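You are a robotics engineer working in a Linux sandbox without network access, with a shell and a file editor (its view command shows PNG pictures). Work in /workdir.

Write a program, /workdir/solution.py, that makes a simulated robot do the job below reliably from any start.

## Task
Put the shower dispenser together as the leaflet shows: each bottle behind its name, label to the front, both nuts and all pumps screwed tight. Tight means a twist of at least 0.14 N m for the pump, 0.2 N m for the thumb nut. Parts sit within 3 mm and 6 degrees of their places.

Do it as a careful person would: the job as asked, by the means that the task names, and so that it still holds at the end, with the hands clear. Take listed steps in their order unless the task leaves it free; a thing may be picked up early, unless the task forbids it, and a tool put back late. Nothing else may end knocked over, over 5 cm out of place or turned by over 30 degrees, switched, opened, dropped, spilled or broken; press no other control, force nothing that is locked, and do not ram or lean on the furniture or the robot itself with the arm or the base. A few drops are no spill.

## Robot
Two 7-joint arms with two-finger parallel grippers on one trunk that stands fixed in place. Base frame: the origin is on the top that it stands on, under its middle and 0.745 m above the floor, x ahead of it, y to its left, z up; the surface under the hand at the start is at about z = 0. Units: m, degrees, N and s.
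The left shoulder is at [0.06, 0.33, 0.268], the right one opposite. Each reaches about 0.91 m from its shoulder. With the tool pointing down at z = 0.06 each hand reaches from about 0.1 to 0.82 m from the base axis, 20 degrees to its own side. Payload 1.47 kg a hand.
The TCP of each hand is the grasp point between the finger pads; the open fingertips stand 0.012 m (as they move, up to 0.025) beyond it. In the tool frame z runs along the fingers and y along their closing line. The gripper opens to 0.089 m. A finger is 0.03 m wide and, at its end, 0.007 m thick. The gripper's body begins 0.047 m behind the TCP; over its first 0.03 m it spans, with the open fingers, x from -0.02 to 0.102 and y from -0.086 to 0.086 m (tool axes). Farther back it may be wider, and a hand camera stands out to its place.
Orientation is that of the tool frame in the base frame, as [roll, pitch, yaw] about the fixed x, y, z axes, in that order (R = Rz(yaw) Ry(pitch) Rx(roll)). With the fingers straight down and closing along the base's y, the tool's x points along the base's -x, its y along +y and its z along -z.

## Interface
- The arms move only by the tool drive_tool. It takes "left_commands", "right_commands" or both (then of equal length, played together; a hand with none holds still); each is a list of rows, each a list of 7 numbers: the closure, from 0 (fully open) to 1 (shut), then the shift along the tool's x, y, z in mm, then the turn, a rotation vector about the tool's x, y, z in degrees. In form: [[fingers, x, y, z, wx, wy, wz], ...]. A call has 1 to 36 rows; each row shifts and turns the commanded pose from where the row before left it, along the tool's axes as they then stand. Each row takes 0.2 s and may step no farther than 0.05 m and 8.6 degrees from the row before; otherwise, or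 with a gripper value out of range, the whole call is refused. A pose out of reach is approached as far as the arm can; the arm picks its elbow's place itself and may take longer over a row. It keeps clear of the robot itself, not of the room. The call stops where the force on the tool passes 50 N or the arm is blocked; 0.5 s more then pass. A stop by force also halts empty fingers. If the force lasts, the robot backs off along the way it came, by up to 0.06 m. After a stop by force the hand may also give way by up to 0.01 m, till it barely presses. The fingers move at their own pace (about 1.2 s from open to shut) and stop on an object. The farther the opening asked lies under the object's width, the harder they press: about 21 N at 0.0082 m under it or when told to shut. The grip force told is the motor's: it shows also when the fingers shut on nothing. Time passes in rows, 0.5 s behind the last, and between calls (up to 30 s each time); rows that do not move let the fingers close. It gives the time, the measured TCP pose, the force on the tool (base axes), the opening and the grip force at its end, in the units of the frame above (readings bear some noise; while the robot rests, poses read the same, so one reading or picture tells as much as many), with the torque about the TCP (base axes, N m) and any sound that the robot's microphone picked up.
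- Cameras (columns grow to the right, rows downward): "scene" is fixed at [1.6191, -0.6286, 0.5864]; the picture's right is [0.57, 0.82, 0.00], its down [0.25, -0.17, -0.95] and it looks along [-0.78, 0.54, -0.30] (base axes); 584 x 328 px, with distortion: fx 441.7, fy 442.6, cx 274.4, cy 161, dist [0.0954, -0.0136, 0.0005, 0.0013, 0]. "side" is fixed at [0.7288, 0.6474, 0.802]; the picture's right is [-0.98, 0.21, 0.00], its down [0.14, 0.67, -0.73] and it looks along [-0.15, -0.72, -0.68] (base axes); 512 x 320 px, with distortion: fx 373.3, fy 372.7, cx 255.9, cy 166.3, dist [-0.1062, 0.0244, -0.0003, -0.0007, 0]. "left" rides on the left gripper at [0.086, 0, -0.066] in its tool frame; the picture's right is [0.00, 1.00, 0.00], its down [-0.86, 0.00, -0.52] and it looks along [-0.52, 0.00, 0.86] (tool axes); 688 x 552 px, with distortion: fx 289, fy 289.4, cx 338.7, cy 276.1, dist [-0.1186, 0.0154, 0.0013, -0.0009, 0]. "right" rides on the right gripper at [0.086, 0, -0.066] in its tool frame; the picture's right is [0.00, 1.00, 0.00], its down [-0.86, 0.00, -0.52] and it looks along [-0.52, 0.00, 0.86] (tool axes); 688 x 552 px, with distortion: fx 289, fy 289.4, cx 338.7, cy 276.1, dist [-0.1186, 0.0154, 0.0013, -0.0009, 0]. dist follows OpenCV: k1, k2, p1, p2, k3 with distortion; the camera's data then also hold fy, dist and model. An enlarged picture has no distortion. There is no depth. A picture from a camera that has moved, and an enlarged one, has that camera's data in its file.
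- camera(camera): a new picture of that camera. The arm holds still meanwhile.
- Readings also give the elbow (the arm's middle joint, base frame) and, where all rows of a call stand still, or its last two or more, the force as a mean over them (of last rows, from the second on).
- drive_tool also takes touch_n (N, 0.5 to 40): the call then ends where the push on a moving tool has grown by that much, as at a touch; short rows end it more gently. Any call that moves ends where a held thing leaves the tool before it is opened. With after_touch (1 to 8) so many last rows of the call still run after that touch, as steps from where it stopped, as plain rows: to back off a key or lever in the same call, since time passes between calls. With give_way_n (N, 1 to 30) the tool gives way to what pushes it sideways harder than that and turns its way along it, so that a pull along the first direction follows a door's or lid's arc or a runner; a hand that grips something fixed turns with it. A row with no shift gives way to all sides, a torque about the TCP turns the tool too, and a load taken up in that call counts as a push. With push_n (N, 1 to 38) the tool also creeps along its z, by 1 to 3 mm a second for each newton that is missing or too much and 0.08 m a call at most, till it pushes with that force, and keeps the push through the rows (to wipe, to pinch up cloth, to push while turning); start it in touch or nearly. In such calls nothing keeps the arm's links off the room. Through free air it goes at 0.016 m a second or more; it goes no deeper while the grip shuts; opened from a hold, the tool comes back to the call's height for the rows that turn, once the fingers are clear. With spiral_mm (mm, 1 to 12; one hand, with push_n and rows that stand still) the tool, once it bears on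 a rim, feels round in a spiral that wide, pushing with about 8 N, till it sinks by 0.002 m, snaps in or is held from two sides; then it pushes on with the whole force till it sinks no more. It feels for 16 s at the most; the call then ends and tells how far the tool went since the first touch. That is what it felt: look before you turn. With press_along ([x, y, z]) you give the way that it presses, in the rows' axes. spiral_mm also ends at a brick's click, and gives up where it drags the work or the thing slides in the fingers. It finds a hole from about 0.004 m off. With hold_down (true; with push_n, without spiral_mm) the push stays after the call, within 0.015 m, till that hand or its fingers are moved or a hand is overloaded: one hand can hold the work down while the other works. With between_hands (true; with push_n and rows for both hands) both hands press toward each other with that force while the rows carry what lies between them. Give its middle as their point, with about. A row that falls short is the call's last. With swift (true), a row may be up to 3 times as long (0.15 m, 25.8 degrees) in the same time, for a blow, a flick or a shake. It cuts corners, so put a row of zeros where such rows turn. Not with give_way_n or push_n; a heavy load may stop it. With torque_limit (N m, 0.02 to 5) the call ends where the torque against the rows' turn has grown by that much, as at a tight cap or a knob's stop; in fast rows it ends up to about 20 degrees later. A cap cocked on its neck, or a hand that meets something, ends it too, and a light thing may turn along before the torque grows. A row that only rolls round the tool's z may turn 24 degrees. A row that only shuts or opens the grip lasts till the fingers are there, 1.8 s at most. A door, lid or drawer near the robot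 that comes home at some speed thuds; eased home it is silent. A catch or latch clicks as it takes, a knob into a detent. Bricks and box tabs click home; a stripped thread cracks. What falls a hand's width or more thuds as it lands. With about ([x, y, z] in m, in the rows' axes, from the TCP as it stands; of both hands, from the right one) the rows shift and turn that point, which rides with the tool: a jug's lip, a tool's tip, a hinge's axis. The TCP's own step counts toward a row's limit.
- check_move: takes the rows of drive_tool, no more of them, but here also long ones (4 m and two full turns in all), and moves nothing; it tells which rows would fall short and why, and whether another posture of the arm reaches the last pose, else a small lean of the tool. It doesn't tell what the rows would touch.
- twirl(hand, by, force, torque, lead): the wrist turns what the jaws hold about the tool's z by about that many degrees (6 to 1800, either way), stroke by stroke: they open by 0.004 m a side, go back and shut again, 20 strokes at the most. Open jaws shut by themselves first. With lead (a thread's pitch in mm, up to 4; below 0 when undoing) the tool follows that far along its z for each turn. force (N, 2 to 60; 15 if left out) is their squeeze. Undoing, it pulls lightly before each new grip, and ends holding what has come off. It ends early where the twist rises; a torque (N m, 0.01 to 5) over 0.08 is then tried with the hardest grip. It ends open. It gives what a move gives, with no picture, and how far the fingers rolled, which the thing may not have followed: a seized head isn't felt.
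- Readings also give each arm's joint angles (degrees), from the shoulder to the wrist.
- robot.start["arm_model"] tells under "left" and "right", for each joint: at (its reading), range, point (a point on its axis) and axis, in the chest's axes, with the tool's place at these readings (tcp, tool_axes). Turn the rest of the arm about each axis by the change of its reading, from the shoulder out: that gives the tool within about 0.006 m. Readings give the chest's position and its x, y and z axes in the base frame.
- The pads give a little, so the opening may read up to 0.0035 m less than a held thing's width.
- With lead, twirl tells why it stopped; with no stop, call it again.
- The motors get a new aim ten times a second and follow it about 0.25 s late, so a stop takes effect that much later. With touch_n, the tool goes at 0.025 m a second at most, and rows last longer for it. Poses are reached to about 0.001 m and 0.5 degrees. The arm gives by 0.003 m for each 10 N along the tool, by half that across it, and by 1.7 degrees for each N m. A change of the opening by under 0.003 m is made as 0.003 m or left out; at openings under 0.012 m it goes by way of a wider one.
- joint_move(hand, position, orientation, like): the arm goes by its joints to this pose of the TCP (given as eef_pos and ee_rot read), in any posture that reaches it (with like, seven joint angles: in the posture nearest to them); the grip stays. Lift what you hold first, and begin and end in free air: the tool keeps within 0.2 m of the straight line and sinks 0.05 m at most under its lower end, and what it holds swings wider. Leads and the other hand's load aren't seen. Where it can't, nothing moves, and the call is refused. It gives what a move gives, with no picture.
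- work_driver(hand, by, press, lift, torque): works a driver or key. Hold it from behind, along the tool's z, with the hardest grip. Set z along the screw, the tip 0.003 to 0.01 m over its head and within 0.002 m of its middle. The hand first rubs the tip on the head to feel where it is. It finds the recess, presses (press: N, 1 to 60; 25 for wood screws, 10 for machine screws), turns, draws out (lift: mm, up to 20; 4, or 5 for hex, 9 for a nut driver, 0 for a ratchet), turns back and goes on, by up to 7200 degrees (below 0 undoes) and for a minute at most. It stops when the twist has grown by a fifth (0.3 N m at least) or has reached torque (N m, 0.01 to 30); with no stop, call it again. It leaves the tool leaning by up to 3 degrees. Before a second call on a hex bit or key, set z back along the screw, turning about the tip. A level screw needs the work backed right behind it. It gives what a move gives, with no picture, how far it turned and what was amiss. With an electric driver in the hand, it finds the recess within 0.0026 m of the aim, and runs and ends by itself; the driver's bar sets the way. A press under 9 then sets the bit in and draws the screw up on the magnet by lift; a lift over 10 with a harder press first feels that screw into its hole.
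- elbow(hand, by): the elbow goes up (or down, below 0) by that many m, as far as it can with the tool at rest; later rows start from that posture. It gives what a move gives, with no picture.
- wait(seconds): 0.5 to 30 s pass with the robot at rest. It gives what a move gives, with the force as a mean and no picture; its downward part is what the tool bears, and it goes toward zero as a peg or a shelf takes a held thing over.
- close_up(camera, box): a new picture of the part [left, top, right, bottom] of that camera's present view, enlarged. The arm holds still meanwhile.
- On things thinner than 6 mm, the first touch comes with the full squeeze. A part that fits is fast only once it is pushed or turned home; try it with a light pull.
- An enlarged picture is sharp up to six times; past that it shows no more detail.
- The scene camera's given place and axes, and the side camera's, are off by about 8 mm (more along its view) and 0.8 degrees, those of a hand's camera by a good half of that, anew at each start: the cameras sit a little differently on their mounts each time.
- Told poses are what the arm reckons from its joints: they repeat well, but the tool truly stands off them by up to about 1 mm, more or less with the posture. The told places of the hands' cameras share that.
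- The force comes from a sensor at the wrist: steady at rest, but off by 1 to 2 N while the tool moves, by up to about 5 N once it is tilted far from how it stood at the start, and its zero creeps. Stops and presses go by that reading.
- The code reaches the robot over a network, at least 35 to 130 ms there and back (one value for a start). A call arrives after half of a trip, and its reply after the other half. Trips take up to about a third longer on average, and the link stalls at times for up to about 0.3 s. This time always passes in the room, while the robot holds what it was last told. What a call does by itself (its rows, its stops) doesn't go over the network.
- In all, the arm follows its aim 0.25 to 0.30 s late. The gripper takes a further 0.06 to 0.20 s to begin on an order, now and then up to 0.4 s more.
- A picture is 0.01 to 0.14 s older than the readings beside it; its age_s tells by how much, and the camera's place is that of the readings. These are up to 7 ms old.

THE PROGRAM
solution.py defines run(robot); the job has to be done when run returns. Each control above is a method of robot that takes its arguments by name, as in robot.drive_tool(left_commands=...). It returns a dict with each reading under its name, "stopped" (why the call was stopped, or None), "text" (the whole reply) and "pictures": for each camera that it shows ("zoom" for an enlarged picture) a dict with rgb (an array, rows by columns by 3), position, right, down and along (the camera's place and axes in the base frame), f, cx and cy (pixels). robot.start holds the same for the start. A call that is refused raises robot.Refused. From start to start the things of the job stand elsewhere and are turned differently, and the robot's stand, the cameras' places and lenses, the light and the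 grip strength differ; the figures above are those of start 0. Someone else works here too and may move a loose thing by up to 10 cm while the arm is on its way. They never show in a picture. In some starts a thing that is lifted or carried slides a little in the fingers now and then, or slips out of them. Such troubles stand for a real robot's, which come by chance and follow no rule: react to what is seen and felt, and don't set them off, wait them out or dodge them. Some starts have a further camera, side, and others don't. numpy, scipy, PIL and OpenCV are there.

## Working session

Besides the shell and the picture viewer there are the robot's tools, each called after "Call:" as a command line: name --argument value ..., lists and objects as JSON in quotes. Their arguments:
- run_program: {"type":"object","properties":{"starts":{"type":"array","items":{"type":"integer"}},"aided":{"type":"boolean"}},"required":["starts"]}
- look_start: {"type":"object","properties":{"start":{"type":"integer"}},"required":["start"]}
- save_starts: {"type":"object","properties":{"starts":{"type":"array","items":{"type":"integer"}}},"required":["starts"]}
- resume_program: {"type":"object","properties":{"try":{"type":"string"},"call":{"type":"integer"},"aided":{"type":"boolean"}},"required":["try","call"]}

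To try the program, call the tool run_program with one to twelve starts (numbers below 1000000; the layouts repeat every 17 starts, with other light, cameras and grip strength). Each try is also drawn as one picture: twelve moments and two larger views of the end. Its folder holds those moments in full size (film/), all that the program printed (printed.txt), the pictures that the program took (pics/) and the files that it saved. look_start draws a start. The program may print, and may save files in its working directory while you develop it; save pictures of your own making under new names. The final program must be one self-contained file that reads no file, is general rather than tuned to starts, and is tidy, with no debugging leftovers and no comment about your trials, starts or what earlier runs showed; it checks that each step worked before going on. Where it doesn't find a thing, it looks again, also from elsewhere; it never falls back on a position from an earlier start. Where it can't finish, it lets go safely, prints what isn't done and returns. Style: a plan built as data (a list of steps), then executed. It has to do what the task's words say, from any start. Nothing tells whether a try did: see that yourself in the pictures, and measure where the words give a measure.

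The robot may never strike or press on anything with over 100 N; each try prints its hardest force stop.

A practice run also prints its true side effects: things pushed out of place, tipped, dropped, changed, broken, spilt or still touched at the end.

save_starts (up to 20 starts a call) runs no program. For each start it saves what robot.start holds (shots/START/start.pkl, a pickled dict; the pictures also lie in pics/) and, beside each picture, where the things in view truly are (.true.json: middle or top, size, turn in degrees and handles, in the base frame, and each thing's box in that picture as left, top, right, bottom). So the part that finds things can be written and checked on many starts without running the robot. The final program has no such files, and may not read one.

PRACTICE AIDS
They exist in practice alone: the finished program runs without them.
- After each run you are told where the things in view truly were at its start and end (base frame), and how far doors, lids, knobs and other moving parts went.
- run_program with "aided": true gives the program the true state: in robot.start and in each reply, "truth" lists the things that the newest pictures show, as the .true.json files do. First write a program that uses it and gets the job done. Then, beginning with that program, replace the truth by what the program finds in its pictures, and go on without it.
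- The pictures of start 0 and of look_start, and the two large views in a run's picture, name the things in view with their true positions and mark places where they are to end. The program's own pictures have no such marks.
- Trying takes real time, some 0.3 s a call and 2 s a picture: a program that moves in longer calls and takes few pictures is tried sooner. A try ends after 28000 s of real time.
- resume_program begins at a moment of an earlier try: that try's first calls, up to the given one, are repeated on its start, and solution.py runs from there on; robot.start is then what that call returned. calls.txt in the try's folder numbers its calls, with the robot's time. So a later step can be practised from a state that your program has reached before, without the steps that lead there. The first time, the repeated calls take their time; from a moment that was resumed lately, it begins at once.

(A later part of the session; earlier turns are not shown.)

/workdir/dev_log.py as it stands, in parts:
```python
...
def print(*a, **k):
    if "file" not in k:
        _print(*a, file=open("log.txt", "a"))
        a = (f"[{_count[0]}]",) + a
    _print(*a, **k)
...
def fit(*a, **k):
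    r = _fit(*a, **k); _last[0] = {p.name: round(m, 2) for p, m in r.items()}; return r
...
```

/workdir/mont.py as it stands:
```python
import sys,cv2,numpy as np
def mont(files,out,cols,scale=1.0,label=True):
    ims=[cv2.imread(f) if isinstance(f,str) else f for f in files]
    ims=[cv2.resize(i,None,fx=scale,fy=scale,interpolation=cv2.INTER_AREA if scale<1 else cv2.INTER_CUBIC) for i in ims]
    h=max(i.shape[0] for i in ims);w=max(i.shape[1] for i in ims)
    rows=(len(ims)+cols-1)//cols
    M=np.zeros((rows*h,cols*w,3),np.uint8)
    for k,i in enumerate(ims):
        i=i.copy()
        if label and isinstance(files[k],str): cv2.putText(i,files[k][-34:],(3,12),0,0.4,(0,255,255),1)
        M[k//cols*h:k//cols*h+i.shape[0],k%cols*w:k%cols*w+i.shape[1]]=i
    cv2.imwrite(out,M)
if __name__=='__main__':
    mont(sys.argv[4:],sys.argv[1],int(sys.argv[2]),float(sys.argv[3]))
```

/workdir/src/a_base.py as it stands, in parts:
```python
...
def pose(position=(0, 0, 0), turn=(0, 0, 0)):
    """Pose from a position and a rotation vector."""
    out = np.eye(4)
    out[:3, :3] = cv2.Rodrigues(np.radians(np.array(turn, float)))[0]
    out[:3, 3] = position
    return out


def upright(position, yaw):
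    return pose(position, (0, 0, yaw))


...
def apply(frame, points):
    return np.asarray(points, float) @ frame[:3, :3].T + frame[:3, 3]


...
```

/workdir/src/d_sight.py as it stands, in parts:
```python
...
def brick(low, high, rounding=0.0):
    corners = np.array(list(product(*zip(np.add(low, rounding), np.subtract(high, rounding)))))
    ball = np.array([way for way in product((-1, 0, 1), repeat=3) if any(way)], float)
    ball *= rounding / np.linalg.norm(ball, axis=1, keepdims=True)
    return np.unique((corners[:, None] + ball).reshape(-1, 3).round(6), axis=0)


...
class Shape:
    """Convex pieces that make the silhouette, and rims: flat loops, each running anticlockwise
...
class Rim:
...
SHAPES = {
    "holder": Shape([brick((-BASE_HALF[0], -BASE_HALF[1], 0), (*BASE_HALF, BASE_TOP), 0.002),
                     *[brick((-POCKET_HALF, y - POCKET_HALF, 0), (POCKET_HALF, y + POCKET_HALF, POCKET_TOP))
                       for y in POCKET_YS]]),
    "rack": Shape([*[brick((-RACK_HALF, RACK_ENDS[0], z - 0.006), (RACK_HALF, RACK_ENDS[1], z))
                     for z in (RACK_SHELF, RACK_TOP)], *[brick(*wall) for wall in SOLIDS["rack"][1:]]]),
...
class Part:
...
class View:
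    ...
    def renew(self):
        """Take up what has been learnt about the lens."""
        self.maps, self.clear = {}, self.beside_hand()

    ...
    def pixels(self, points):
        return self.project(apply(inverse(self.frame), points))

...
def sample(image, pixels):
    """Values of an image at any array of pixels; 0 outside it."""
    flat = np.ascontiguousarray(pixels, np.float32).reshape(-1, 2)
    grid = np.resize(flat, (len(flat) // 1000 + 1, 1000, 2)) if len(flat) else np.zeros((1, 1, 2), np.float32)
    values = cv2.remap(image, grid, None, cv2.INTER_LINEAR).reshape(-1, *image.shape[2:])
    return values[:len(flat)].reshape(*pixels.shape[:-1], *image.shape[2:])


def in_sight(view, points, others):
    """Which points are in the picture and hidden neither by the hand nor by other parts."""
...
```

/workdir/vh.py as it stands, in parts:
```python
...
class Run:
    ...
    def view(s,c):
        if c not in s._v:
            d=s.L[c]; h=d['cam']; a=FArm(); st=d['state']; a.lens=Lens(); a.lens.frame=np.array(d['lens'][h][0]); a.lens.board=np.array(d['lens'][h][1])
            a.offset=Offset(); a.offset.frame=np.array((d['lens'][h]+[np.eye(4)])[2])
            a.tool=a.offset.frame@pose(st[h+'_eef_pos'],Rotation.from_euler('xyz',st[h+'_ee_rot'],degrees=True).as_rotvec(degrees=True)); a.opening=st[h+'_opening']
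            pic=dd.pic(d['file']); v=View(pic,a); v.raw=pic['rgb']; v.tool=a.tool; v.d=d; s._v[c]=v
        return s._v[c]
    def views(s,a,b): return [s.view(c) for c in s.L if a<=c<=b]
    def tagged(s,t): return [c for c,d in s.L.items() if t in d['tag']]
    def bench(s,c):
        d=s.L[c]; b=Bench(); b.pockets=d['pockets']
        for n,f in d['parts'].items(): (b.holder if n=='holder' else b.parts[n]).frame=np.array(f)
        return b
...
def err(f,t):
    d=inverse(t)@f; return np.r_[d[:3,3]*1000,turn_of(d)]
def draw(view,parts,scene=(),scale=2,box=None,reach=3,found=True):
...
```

View /workdir/runs/046_start111/film.png

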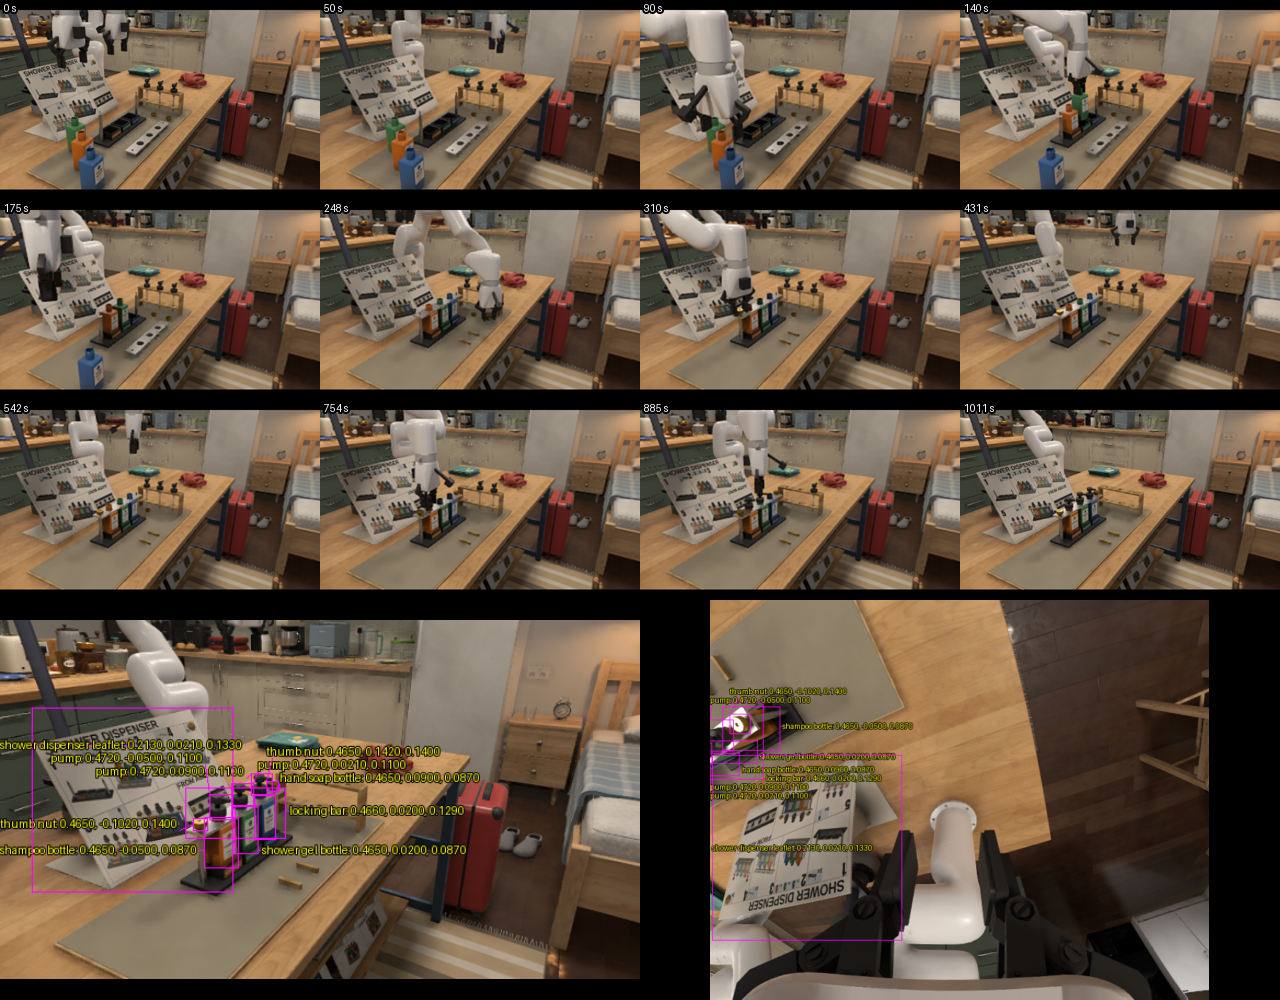

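```bash
cd /workdir && cat t11.py; cat t39.py; cat t40.py; grep -n "no hand" runs/045_start103/printed.txt runs/045_start116/printed.txt runs/044_start66/printed.txt | head -8
```

```text
"""planner offline: staged fall states from logs"""
from vh import *
import pickle
class Rob:
    start=pickle.load(open('/workdir/shots/0/start.pkl','rb')); Refused=Exception
def job_at(R,c):
    J=Job.__new__(Job); J.link=Link(Rob); B=J.bench=R.bench(c); J.hands=Hands(J.link,B)
    B0=R.bench(R.tagged('take')[0]); f=B.holder.frame
    for n,p in B.parts.items(): p.home=B0.parts[n].frame
    B.fixtures=[Box(f,(-1,-1,-.1),(1,1,-BOARD_TOP)),Box(f,(-.1,-.36,-.1),(.19,.36,0)),Box(f,(-.5,-.27,0),(-.125,.4,.2)),Box(f,(-.5,-.27,0),(-.19,.4,.28))]
    B.leaflet_ridge=Box(f,(-0.33,-0.19,0),(-0.26,0.34,0.256))
    first,_,last=(B.parts[n].home[:3,3] for n in PUMPS); middle,line=(first+last)/2-UP*RACK_TOP,last-first
    B.rack.frame=upright(middle,bearing(line)+90); B.fixtures+=solids("bar rest",B.parts["locking bar"].home)
    return J
def say(J,p,g):
    if g is None: return 'NONE'
    k=p.frame@g.hold; a=g.arm
    dirn=lambda t: round(wrap(np.degrees(np.arctan2(t[1,2],t[0,2]))-a.azimuth(t[:3,3])))
    return f"{a.name[0]} cost {g.cost:.1f} goal tilt {tilt(g.goal):.0f} at {(inverse(J.bench.holder.frame)@g.goal)[:2,3]*1000} lean {leant(k):.0f}@{dirn(k)}->{leant(g.place):.0f}@{dirn(g.place)} spare {a.spare_reach(k):.2f} {a.spare_reach(g.place):.2f}"
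def chain(J,p,verbose=True):
    H=J.hands
    for i in range(7):
        t0=time.process_time(); g=H.best_grasp(p,J.bench.next_places(p))
        if g and not fallen(p):
            if verbose: print('    final',say(J,p,g))
            return i
        if not g or g.cost>EASY: g=H.shifting_grasp(p,g.cost-2 if g else np.inf) or g
        if verbose: print('   ',say(J,p,g),g and g.width,round(time.process_time()-t0),'s')
        if g is None and H.leeway<.006 and not J.bench.under_rack(p): H.leeway+=.003; continue
        if g is None: return -1
        p.frame=g.goal; H.leeway=0
    return -1
if __name__=='__main__':
  for run,name,c in [('026_start0','hand soap bottle',97),('026_start0','thumb nut 1',151),('026_start0','pump 1',283),('026_start3','shower gel bottle',93),('026_start3','thumb nut 1',158),('026_start3','pump 3',377),('026_start6','pump 2',258),('026_start8','thumb nut 2',186),('026_start8','pump 1',220),('026_start10','shampoo bottle',70),('026_start10','shower gel bottle',136),('026_start10','hand soap bottle',157),('026_start10','thumb nut 1',239)]:
    R=Run(run); c=min(k for k in R.L if k>=c); J=job_at(R,c); p=J.bench.parts[name]
    print(run,name,(inverse(J.bench.holder.frame)@p.frame)[:3,3]*1000,round(tilt(p.frame))); chain(J,p)
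from t11 import *
def picks(J,p,n=8):
    B=J.bench; out=[]
    for (awk,hold,w),arm in product(holds_of(p,True),J.hands.arms):
        pick=p.frame@off_the_floor(p,hold,w); pts=hand_above_tips(w+HANDLES[p.kind].play)
        if leant(pick)>66 or not(arm.reaches(pick) and arm.reaches(raised(pick,.15))): continue
        boxes=J.hands.obstacles(arm,p,True); worst=(.02,)
        for b,u in SHIFT_PATH:
            P=apply(raised(backed(pick,b),u),pts)
            for bx in boxes:
                if clearance(P,[bx])<min(worst[0],.02):
                    d=bx.distance(P); worst=(d.min(),(b,u),(pts[d.argmin()]*1000).round().tolist(),(apply(inverse(B.holder.frame),(bx.low+bx.high)/2)*1000).round().tolist())
        out.append((round(float(worst[0])*1000,1),arm.name[0],round(w*1000),round(awk,1),'yaw',round(wrap(tool_yaw(pick)-heading(B.holder.frame))),tool_lean(pick).round().tolist()[:2],*worst[1:],'fore',round(1000*clearance(arm.forearm_points(pick),boxes))))
    for o in sorted(out,key=lambda o:-o[0])[:n]: print('  ',o)
if __name__=='__main__':
    R=Run('034_start8'); cs=[c for c in R.L if 135<c<=148 and 'zoom' in R.L[c]['cams']]; J=job_at(R,cs[-1]); p=J.bench.parts[NUTS[1]]
    J.bench.find(p,[R.view(c) for c in cs],[p.frame],True,.95)
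    print((inverse(J.bench.holder.frame)@p.frame)[:3]*100,tilt(p.frame)); picks(J,p,8); chain(J,p)
    from mont import mont
    mont([draw(R.view(c),[p],J.bench.scene,2,300) for c in cs],'v/u.png',4)
"""MC: fallen parts.  args: seed count kind"""
from t39 import *
rng=np.random.default_rng(int(sys.argv[1])); res=[]; kind=sys.argv[3]
runs=['027_start33','027_start35','027_start40','033_start4','032_start7','027_start15','025_start22','025_start28','025_start29','025_start31']
RR={r:Run(r) for r in runs}; names=list(BOTTLES)+['locking bar']+list(NUTS)+list(PUMPS)
def case(i):
    R=RR[runs[i%len(runs)]]; J=job_at(R,R.tagged('take')[0]); B=J.bench; H=B.holder.frame
    name=rng.choice([n for n in names if B.parts[n].kind==kind]); p=B.parts[name]
    for n in names[:names.index(name)]:
        q=B.parts[n]; q.frame=raised(B.goal(q),-THREADS[q.kind].depth if q.kind in THREADS else 0); B.fitted.add(q)
    boxes=B.obstacles(p); way=(B.goal(p)-p.frame)[:2,3]
    for _ in range(500):
        xy=p.home[:2,3]+way*rng.uniform(0,.7)**2/.7+rng.normal(size=2)*{'bottle':.05,'nut':.035,'pump':.06}[kind]
        tip={'bottle':90,'pump':96,'nut':rng.choice([180,180,90,90,42,0])}[kind]; spin={'bottle':0,'nut':0,'pump':rng.choice([65,-65])}[kind]
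        f=pose(np.r_[xy,BOARD_TOP])@resting(kind,pose(turn=Rotation.from_euler('ZYZ',[rng.uniform(0,360),tip,spin],degrees=True).as_rotvec(degrees=True)))
        pts=apply(f,outline(kind)); pts[:,2]=np.maximum(pts[:,2],BOARD_TOP+.002)
        if clearance(pts,boxes)>.001 and apply(inverse(H),np.r_[xy,0])[0]<.24: break
    p.frame=f; return R,J,p,tip
if __name__=='__main__':
  for i in range(int(sys.argv[2])):
    R,J,p,tip=case(i); f=p.frame; H=J.bench.holder.frame; t0=time.process_time(); k=chain(J,p,False); res.append(k)
    if k<0:
        print(i,R.name,round(heading(H)),p.name,tip,(inverse(H)@f)[:2,3]*1000,'axis',round(wrap(bearing(f[:3,2])-heading(H))),'stuck at',(inverse(H)@p.frame)[:2,3]*1000,round(tilt(p.frame)),'under' if J.bench.under_rack(p) else '',round(time.process_time()-t0),'s',flush=True)
        if len(sys.argv)>4: picks(J,p,1)
  res=np.array(res); print('steps',np.bincount(res[res>=0]),'none',(res<0).mean())
runs/045_start103/printed.txt:6:[142] stand the shower gel bottle behind its name: no hand can get the shower gel bottle to its place
runs/045_start103/printed.txt:7:[151] stand the shower gel bottle behind its name: no hand can get the shower gel bottle to its place
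runs/045_start103/printed.txt:8:[159] stand the shower gel bottle behind its name: no hand can get the shower gel bottle to its place
runs/045_start103/printed.txt:9:[167] stand the shower gel bottle behind its name: no hand can get the shower gel bottle to its place
runs/045_start103/printed.txt:10:[183] stand the shower gel bottle behind its name: no hand can get the shower gel bottle to its place
runs/045_start103/printed.txt:11:[191] stand the shower gel bottle behind its name: no hand can get the shower gel bottle to its place
runs/045_start116/printed.txt:4:[84] stand the shower gel bottle behind its name: no hand can get the shower gel bottle to its place
runs/045_start116/printed.txt:5:[100] stand the shower gel bottle behind its name: no hand can get the shower gel bottle to its place
```

```bash
cd /workdir && cat > t72.py <<'EOF'
from vh import *
from mont import mont
R=Run('046_start113'); cs=[c for c in R.L if c<30]; views=[R.view(c) for c in cs]
last=R.L[R.tagged('take')[0]]
for v in views:
    h=v.d['cam']; v.lens.frame=np.array(last['lens'][h][0]); v.lens.board=np.array(last['lens'][h][1]); v.offset.frame=np.array(last['lens'][h][2]); v.renew()
t=next(t for c in cs for t in R.L[c]['truth'] if 'leaflet' in t['name']); print(t)
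T=upright((*t['centre'][:2],0),t['yaw']-90)
face=np.array([(0,-.21,0),(0,.21,0),(0,.21,.297),(0,-.21,.297)])
SHAPES['leaflet']=Shape([brick((-.003,-.21,0),(0,.21,.297))],[Rim(face,(1,0,0))],silhouette=False)
p=Part('leaflet','leaflet','pale',T@pose((.09,0,.003),(0,-28,0)))
for re in ((25,20,12,8),(8,5,3,2)): print(fit(views,{p:(.02,.02,.02,8,8,8)},reaches=re))
print(err(p.frame,T))
mont([draw(v,[p],(),1) for v in views[:8]],'v/u.png',3)
EOF
python t72.py
```

```text
{'name': 'shower dispenser leaflet', 'centre': [0.259, 0.072, 0.133], 'size': [0.42, 0.193, 0.265], 'yaw': 99.0, 'tilt': 0, 'foot_top_z': [0.0, 0.265]}
{Part(name='leaflet', kind='leaflet', colour='pale', frame=array([[ 0.9, -0.2, -0.5,  0.4],
       [ 0.1,  1. , -0.1,  0.1],
       [ 0.5,  0. ,  0.9,  0. ],
       [ 0. ,  0. ,  0. ,  1. ]]), last_seen=None, home=None, screwed=0.0): 0.8541051283333123}
{Part(name='leaflet', kind='leaflet', colour='pale', frame=array([[ 0.9, -0.2, -0.5,  0.4],
       [ 0.1,  1. , -0.1,  0.1],
       [ 0.5,  0. ,  0.9,  0. ],
       [ 0. ,  0. ,  0. ,  1. ]]), last_seen=None, home=None, screwed=0.0): 0.853640458558674}
[ 96.4   1.1   5.4   0.3 -29.8   0.4]
```

View /workdir/v/u.png

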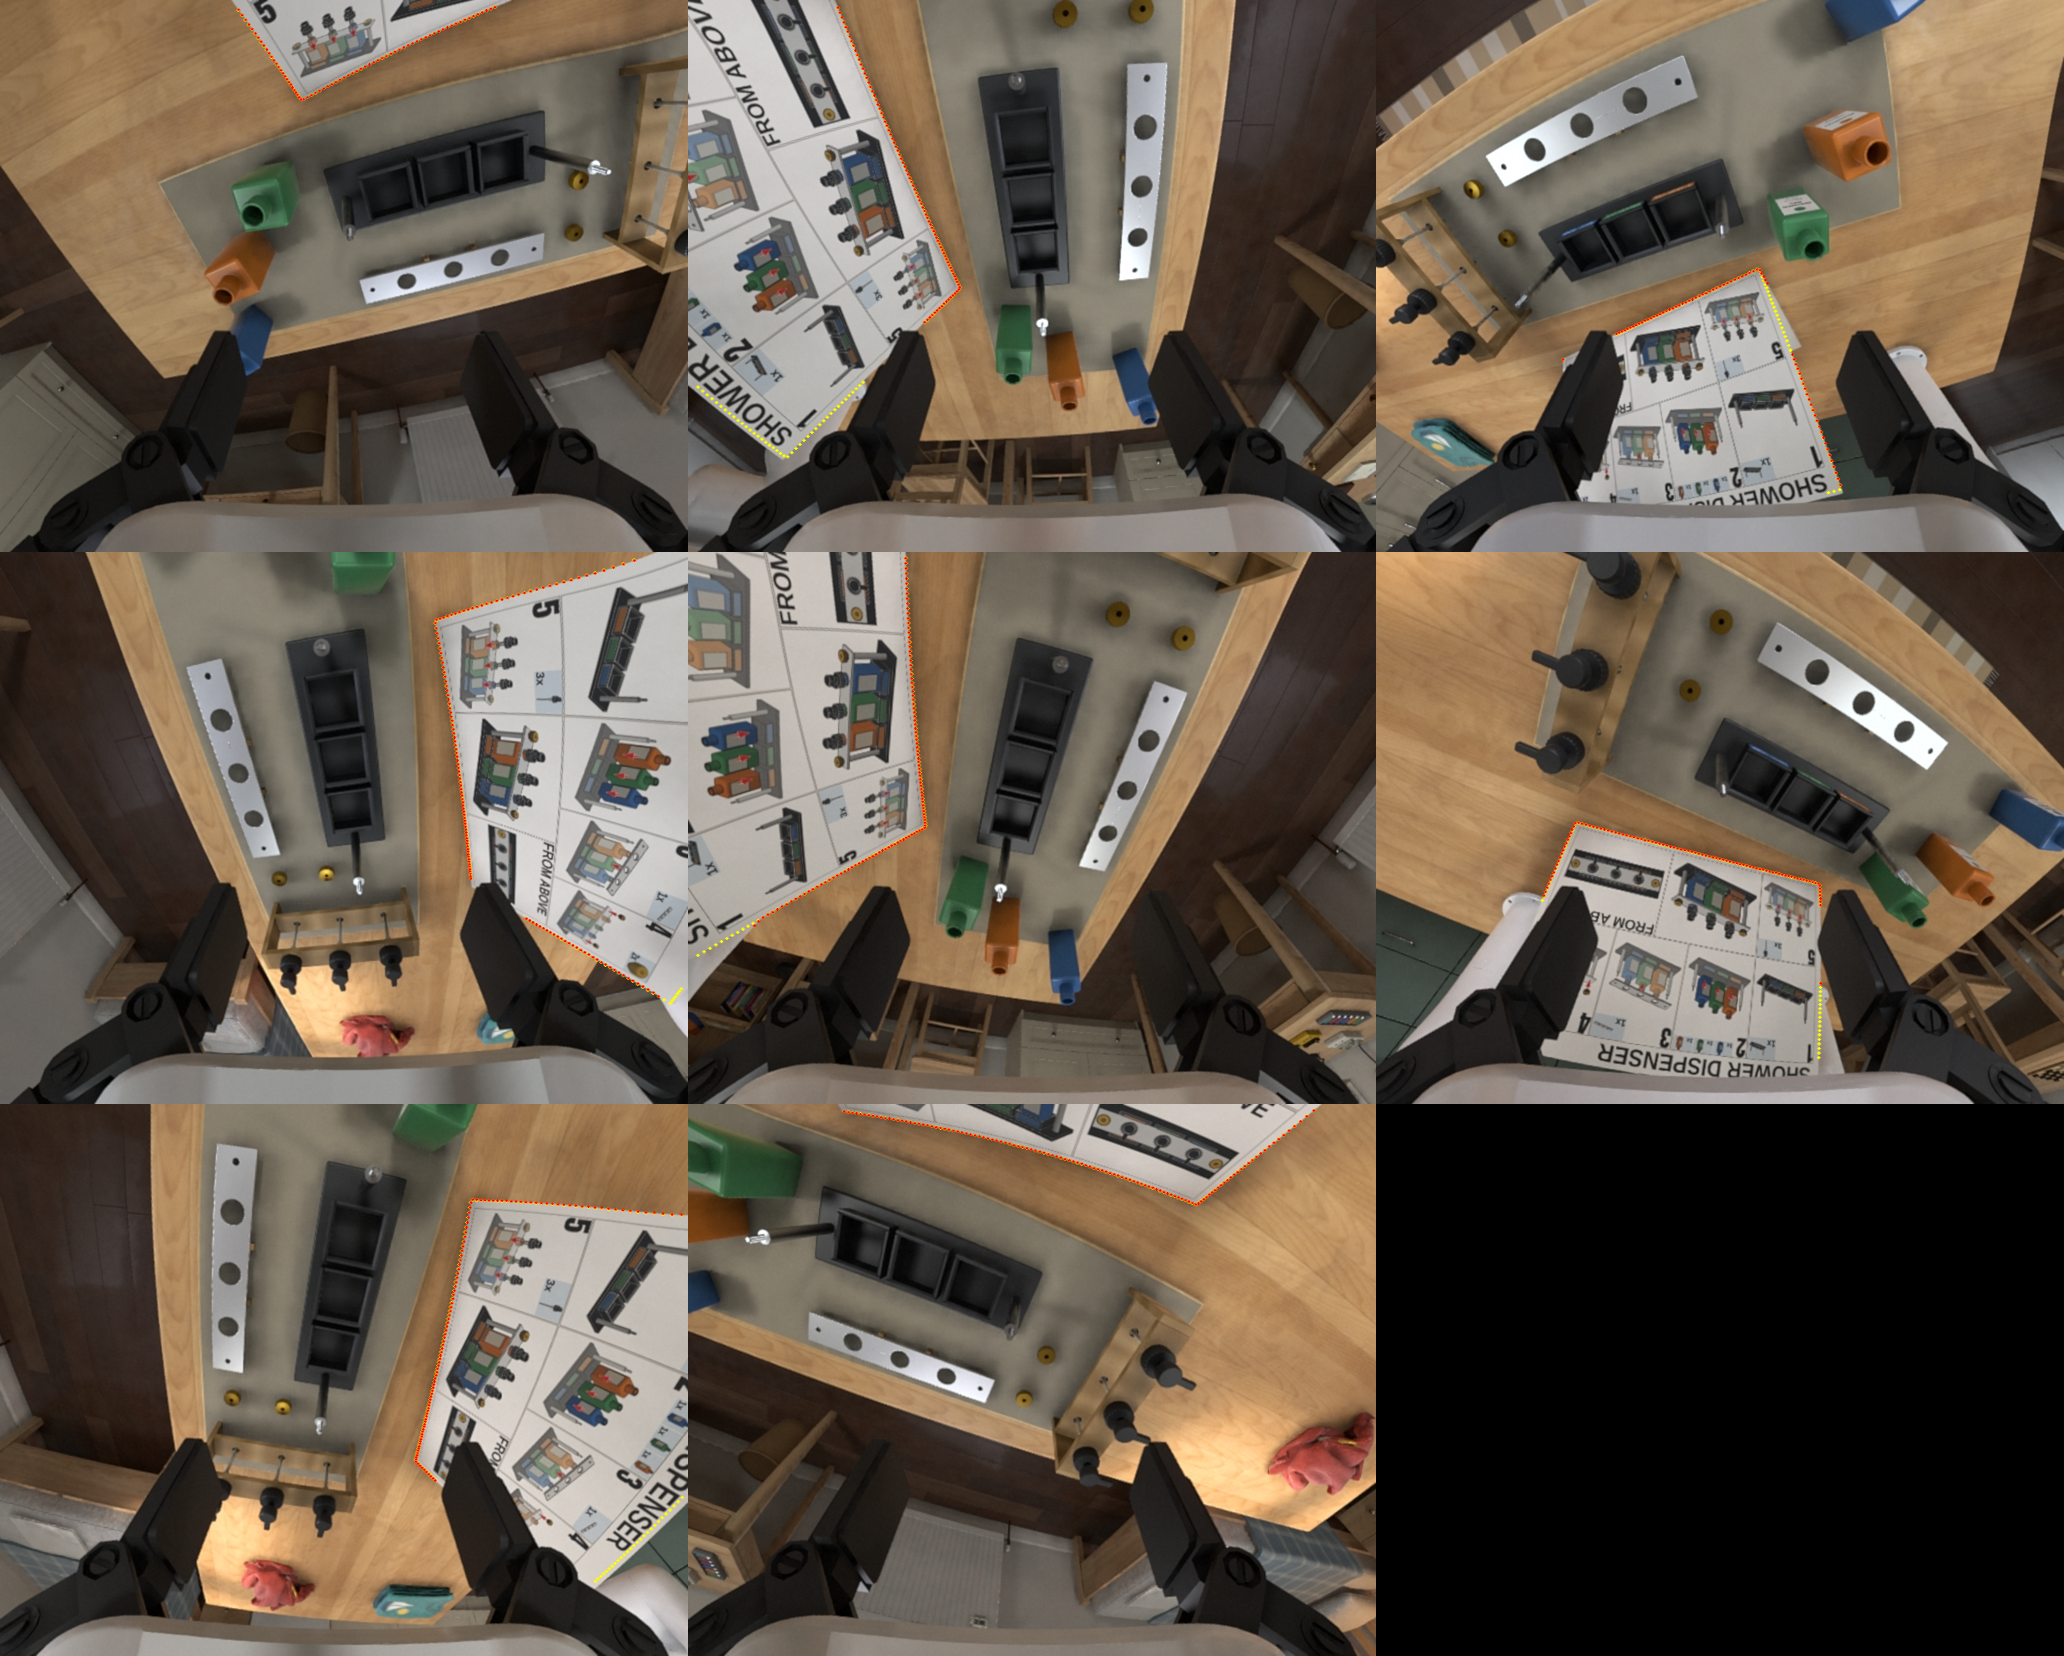

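```bash
cd /workdir && cat > t73.py <<'EOF'
from vh import *
from mont import mont
def load(rn):
    R=Run(rn); cs=[c for c in R.L if 'look_around' in R.L[c]['tag']]
    first=R.tagged('take')[0]; last=R.L[first]; cs=[c for c in cs if c<first][:8]; views=[R.view(c) for c in cs]
    for v in views:
        h=v.d['cam']; l=last['lens'][h]+[np.eye(4)]; v.lens.frame=np.array(l[0]); v.lens.board=np.array(l[1]); v.offset.frame=np.array(l[2]); v.renew()
    return R,views,R.bench(first)
import pickle
LE=pickle.load(open('/tmp/le.pkl','rb'))
RUNS=[r[5:] for r in sorted(glob.glob('runs/0*')) if len(glob.glob(r+'/pics/*'))>100]
def true_leaf(rn):
    t=LE[int(rn.split('start')[1].split('_')[0])%17][1]; return upright((*t['centre'][:2],0),t['yaw']-90)@pose((.0965,0,0))
if __name__=='__main__':
  ims=[]; seen=set()
  for rn in RUNS:
    s=int(rn.split('start')[1].split('_')[0])
    if s in seen: continue
    try: R,views,B=load(rn)
    except Exception as e: print(rn,e); continue
    seen.add(s)
    T=true_leaf(rn); out=[]
    for pts in (np.linspace((-.002,-.2,.0085),(-.002,.2,.0085),30),np.linspace((.02,-.2,0),(.02,.2,0),30)):
        P=apply(T,pts); c=np.vstack([(sample(v.rgb,v.pixels(P))/v.lens.board)[in_sight(v,P,[])] for v in views]); c=np.median(c,0); l=c.mean()+.05
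        out+=[l,(c[0]-c[1])/l,(c[1]-c[2])/l]
    print(rn,s%17,np.round(out,2).tolist()); ims.append(cv2.resize(views[1].raw[:,:,::-1],None,fx=.35,fy=.35))
  mont(ims,'v/u.png',8)
EOF
python t73.py
```

```text
036_start19 2 [1.52, -0.02, -0.09, 1.0, 0.25, 0.23]
036_start23 6 [1.66, -0.03, -0.09, 1.18, 0.21, 0.2]
036_start32 15 [1.39, -0.02, -0.08, 1.3, -0.03, -0.1]
036_start4 4 [1.93, -0.02, -0.08, 1.32, 0.2, 0.24]
037_start47 13 [1.34, -0.02, -0.07, 0.97, 0.22, 0.23]
037_start48 14 [1.27, -0.0, -0.07, 0.94, 0.22, 0.23]
037_start49 15 [1.8, -0.09, -0.09, 1.79, -0.08, -0.08]
037_start50 16 [1.36, -0.01, -0.07, 1.02, 0.23, 0.23]
037_start51 0 [1.3, -0.01, -0.08, 1.0, 0.21, 0.22]
037_start52 1 [1.29, -0.01, -0.08, 1.01, 0.22, 0.22]
037_start53 2 [1.34, -0.01, -0.08, 0.98, 0.24, 0.23]
037_start54 3 [1.95, -0.06, -0.07, 1.25, 0.21, 0.25]
042_start55 4 [1.36, -0.02, -0.11, 1.06, 0.18, 0.21]
042_start56 5 [1.38, -0.04, -0.11, 1.0, 0.21, 0.22]
042_start57 6 [1.47, -0.0, -0.08, 1.17, 0.21, 0.21]
042_start58 7 [1.39, -0.03, -0.12, 1.09, 0.18, 0.21]
042_start59 8 [1.33, -0.02, -0.08, 1.05, 0.17, 0.18]
042_start60 9 [1.27, 0.0, -0.06, 0.97, 0.23, 0.24]
042_start61 10 [1.32, -0.01, -0.06, 1.0, 0.24, 0.24]
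042_start62 11 [1.23, -0.0, -0.06, 0.99, 0.23, 0.23]
043_start63 12 [1.52, -0.01, -0.09, 1.09, 0.24, 0.22]
043_start64 13 [1.3, -0.01, -0.1, 0.97, 0.22, 0.23]
043_start66 15 [1.02, -0.01, -0.07, 1.0, -0.01, -0.07]
043_start67 16 [1.86, -0.02, -0.01, 1.22, 0.22, 0.26]
043_start69 1 [1.5, -0.03, -0.12, 1.01, 0.24, 0.23]
043_start71 3 [1.32, -0.05, -0.08, 1.0, 0.15, 0.21]
043_start77 9 [1.28, 0.01, -0.05, 1.0, 0.24, 0.23]
043_start78 10 [1.28, -0.01, -0.07, 0.94, 0.24, 0.24]
044_start8 8 [1.3, -0.0, -0.07, 1.06, 0.2, 0.2]
045_start102 0 [2.04, -0.04, -0.06, 0.98, 0.23, 0.22]
045_start103 1 [1.44, -0.05, -0.13, 1.02, 0.21, 0.22]
045_start104 2 [1.28, -0.02, -0.07, 0.96, 0.22, 0.23]
045_start107 5 [1.61, -0.03, -0.11, 1.05, 0.23, 0.23]
045_start108 6 [1.41, -0.03, -0.12, 1.03, 0.2, 0.2]
045_start109 list index out of range
045_start115 13 [1.49, -0.05, -0.16, 1.0, 0.21, 0.21]
045_start116 14 [1.29, -0.02, -0.1, 0.99, 0.2, 0.21]
046_start109 7 [1.47, -0.05, -0.16, 1.08, 0.18, 0.2]
046_start110 8 [1.24, 0.0, -0.06, 1.04, 0.19, 0.21]
046_start111 9 [1.3, -0.01, -0.08, 0.96, 0.24, 0.24]
046_start112 10 [1.32, -0.02, -0.09, 0.93, 0.23, 0.23]
046_start113 11 [1.56, -0.03, -0.1, 0.98, 0.23, 0.22]
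046_start114 12 [1.58, -0.05, -0.16, 1.05, 0.23, 0.22]
```

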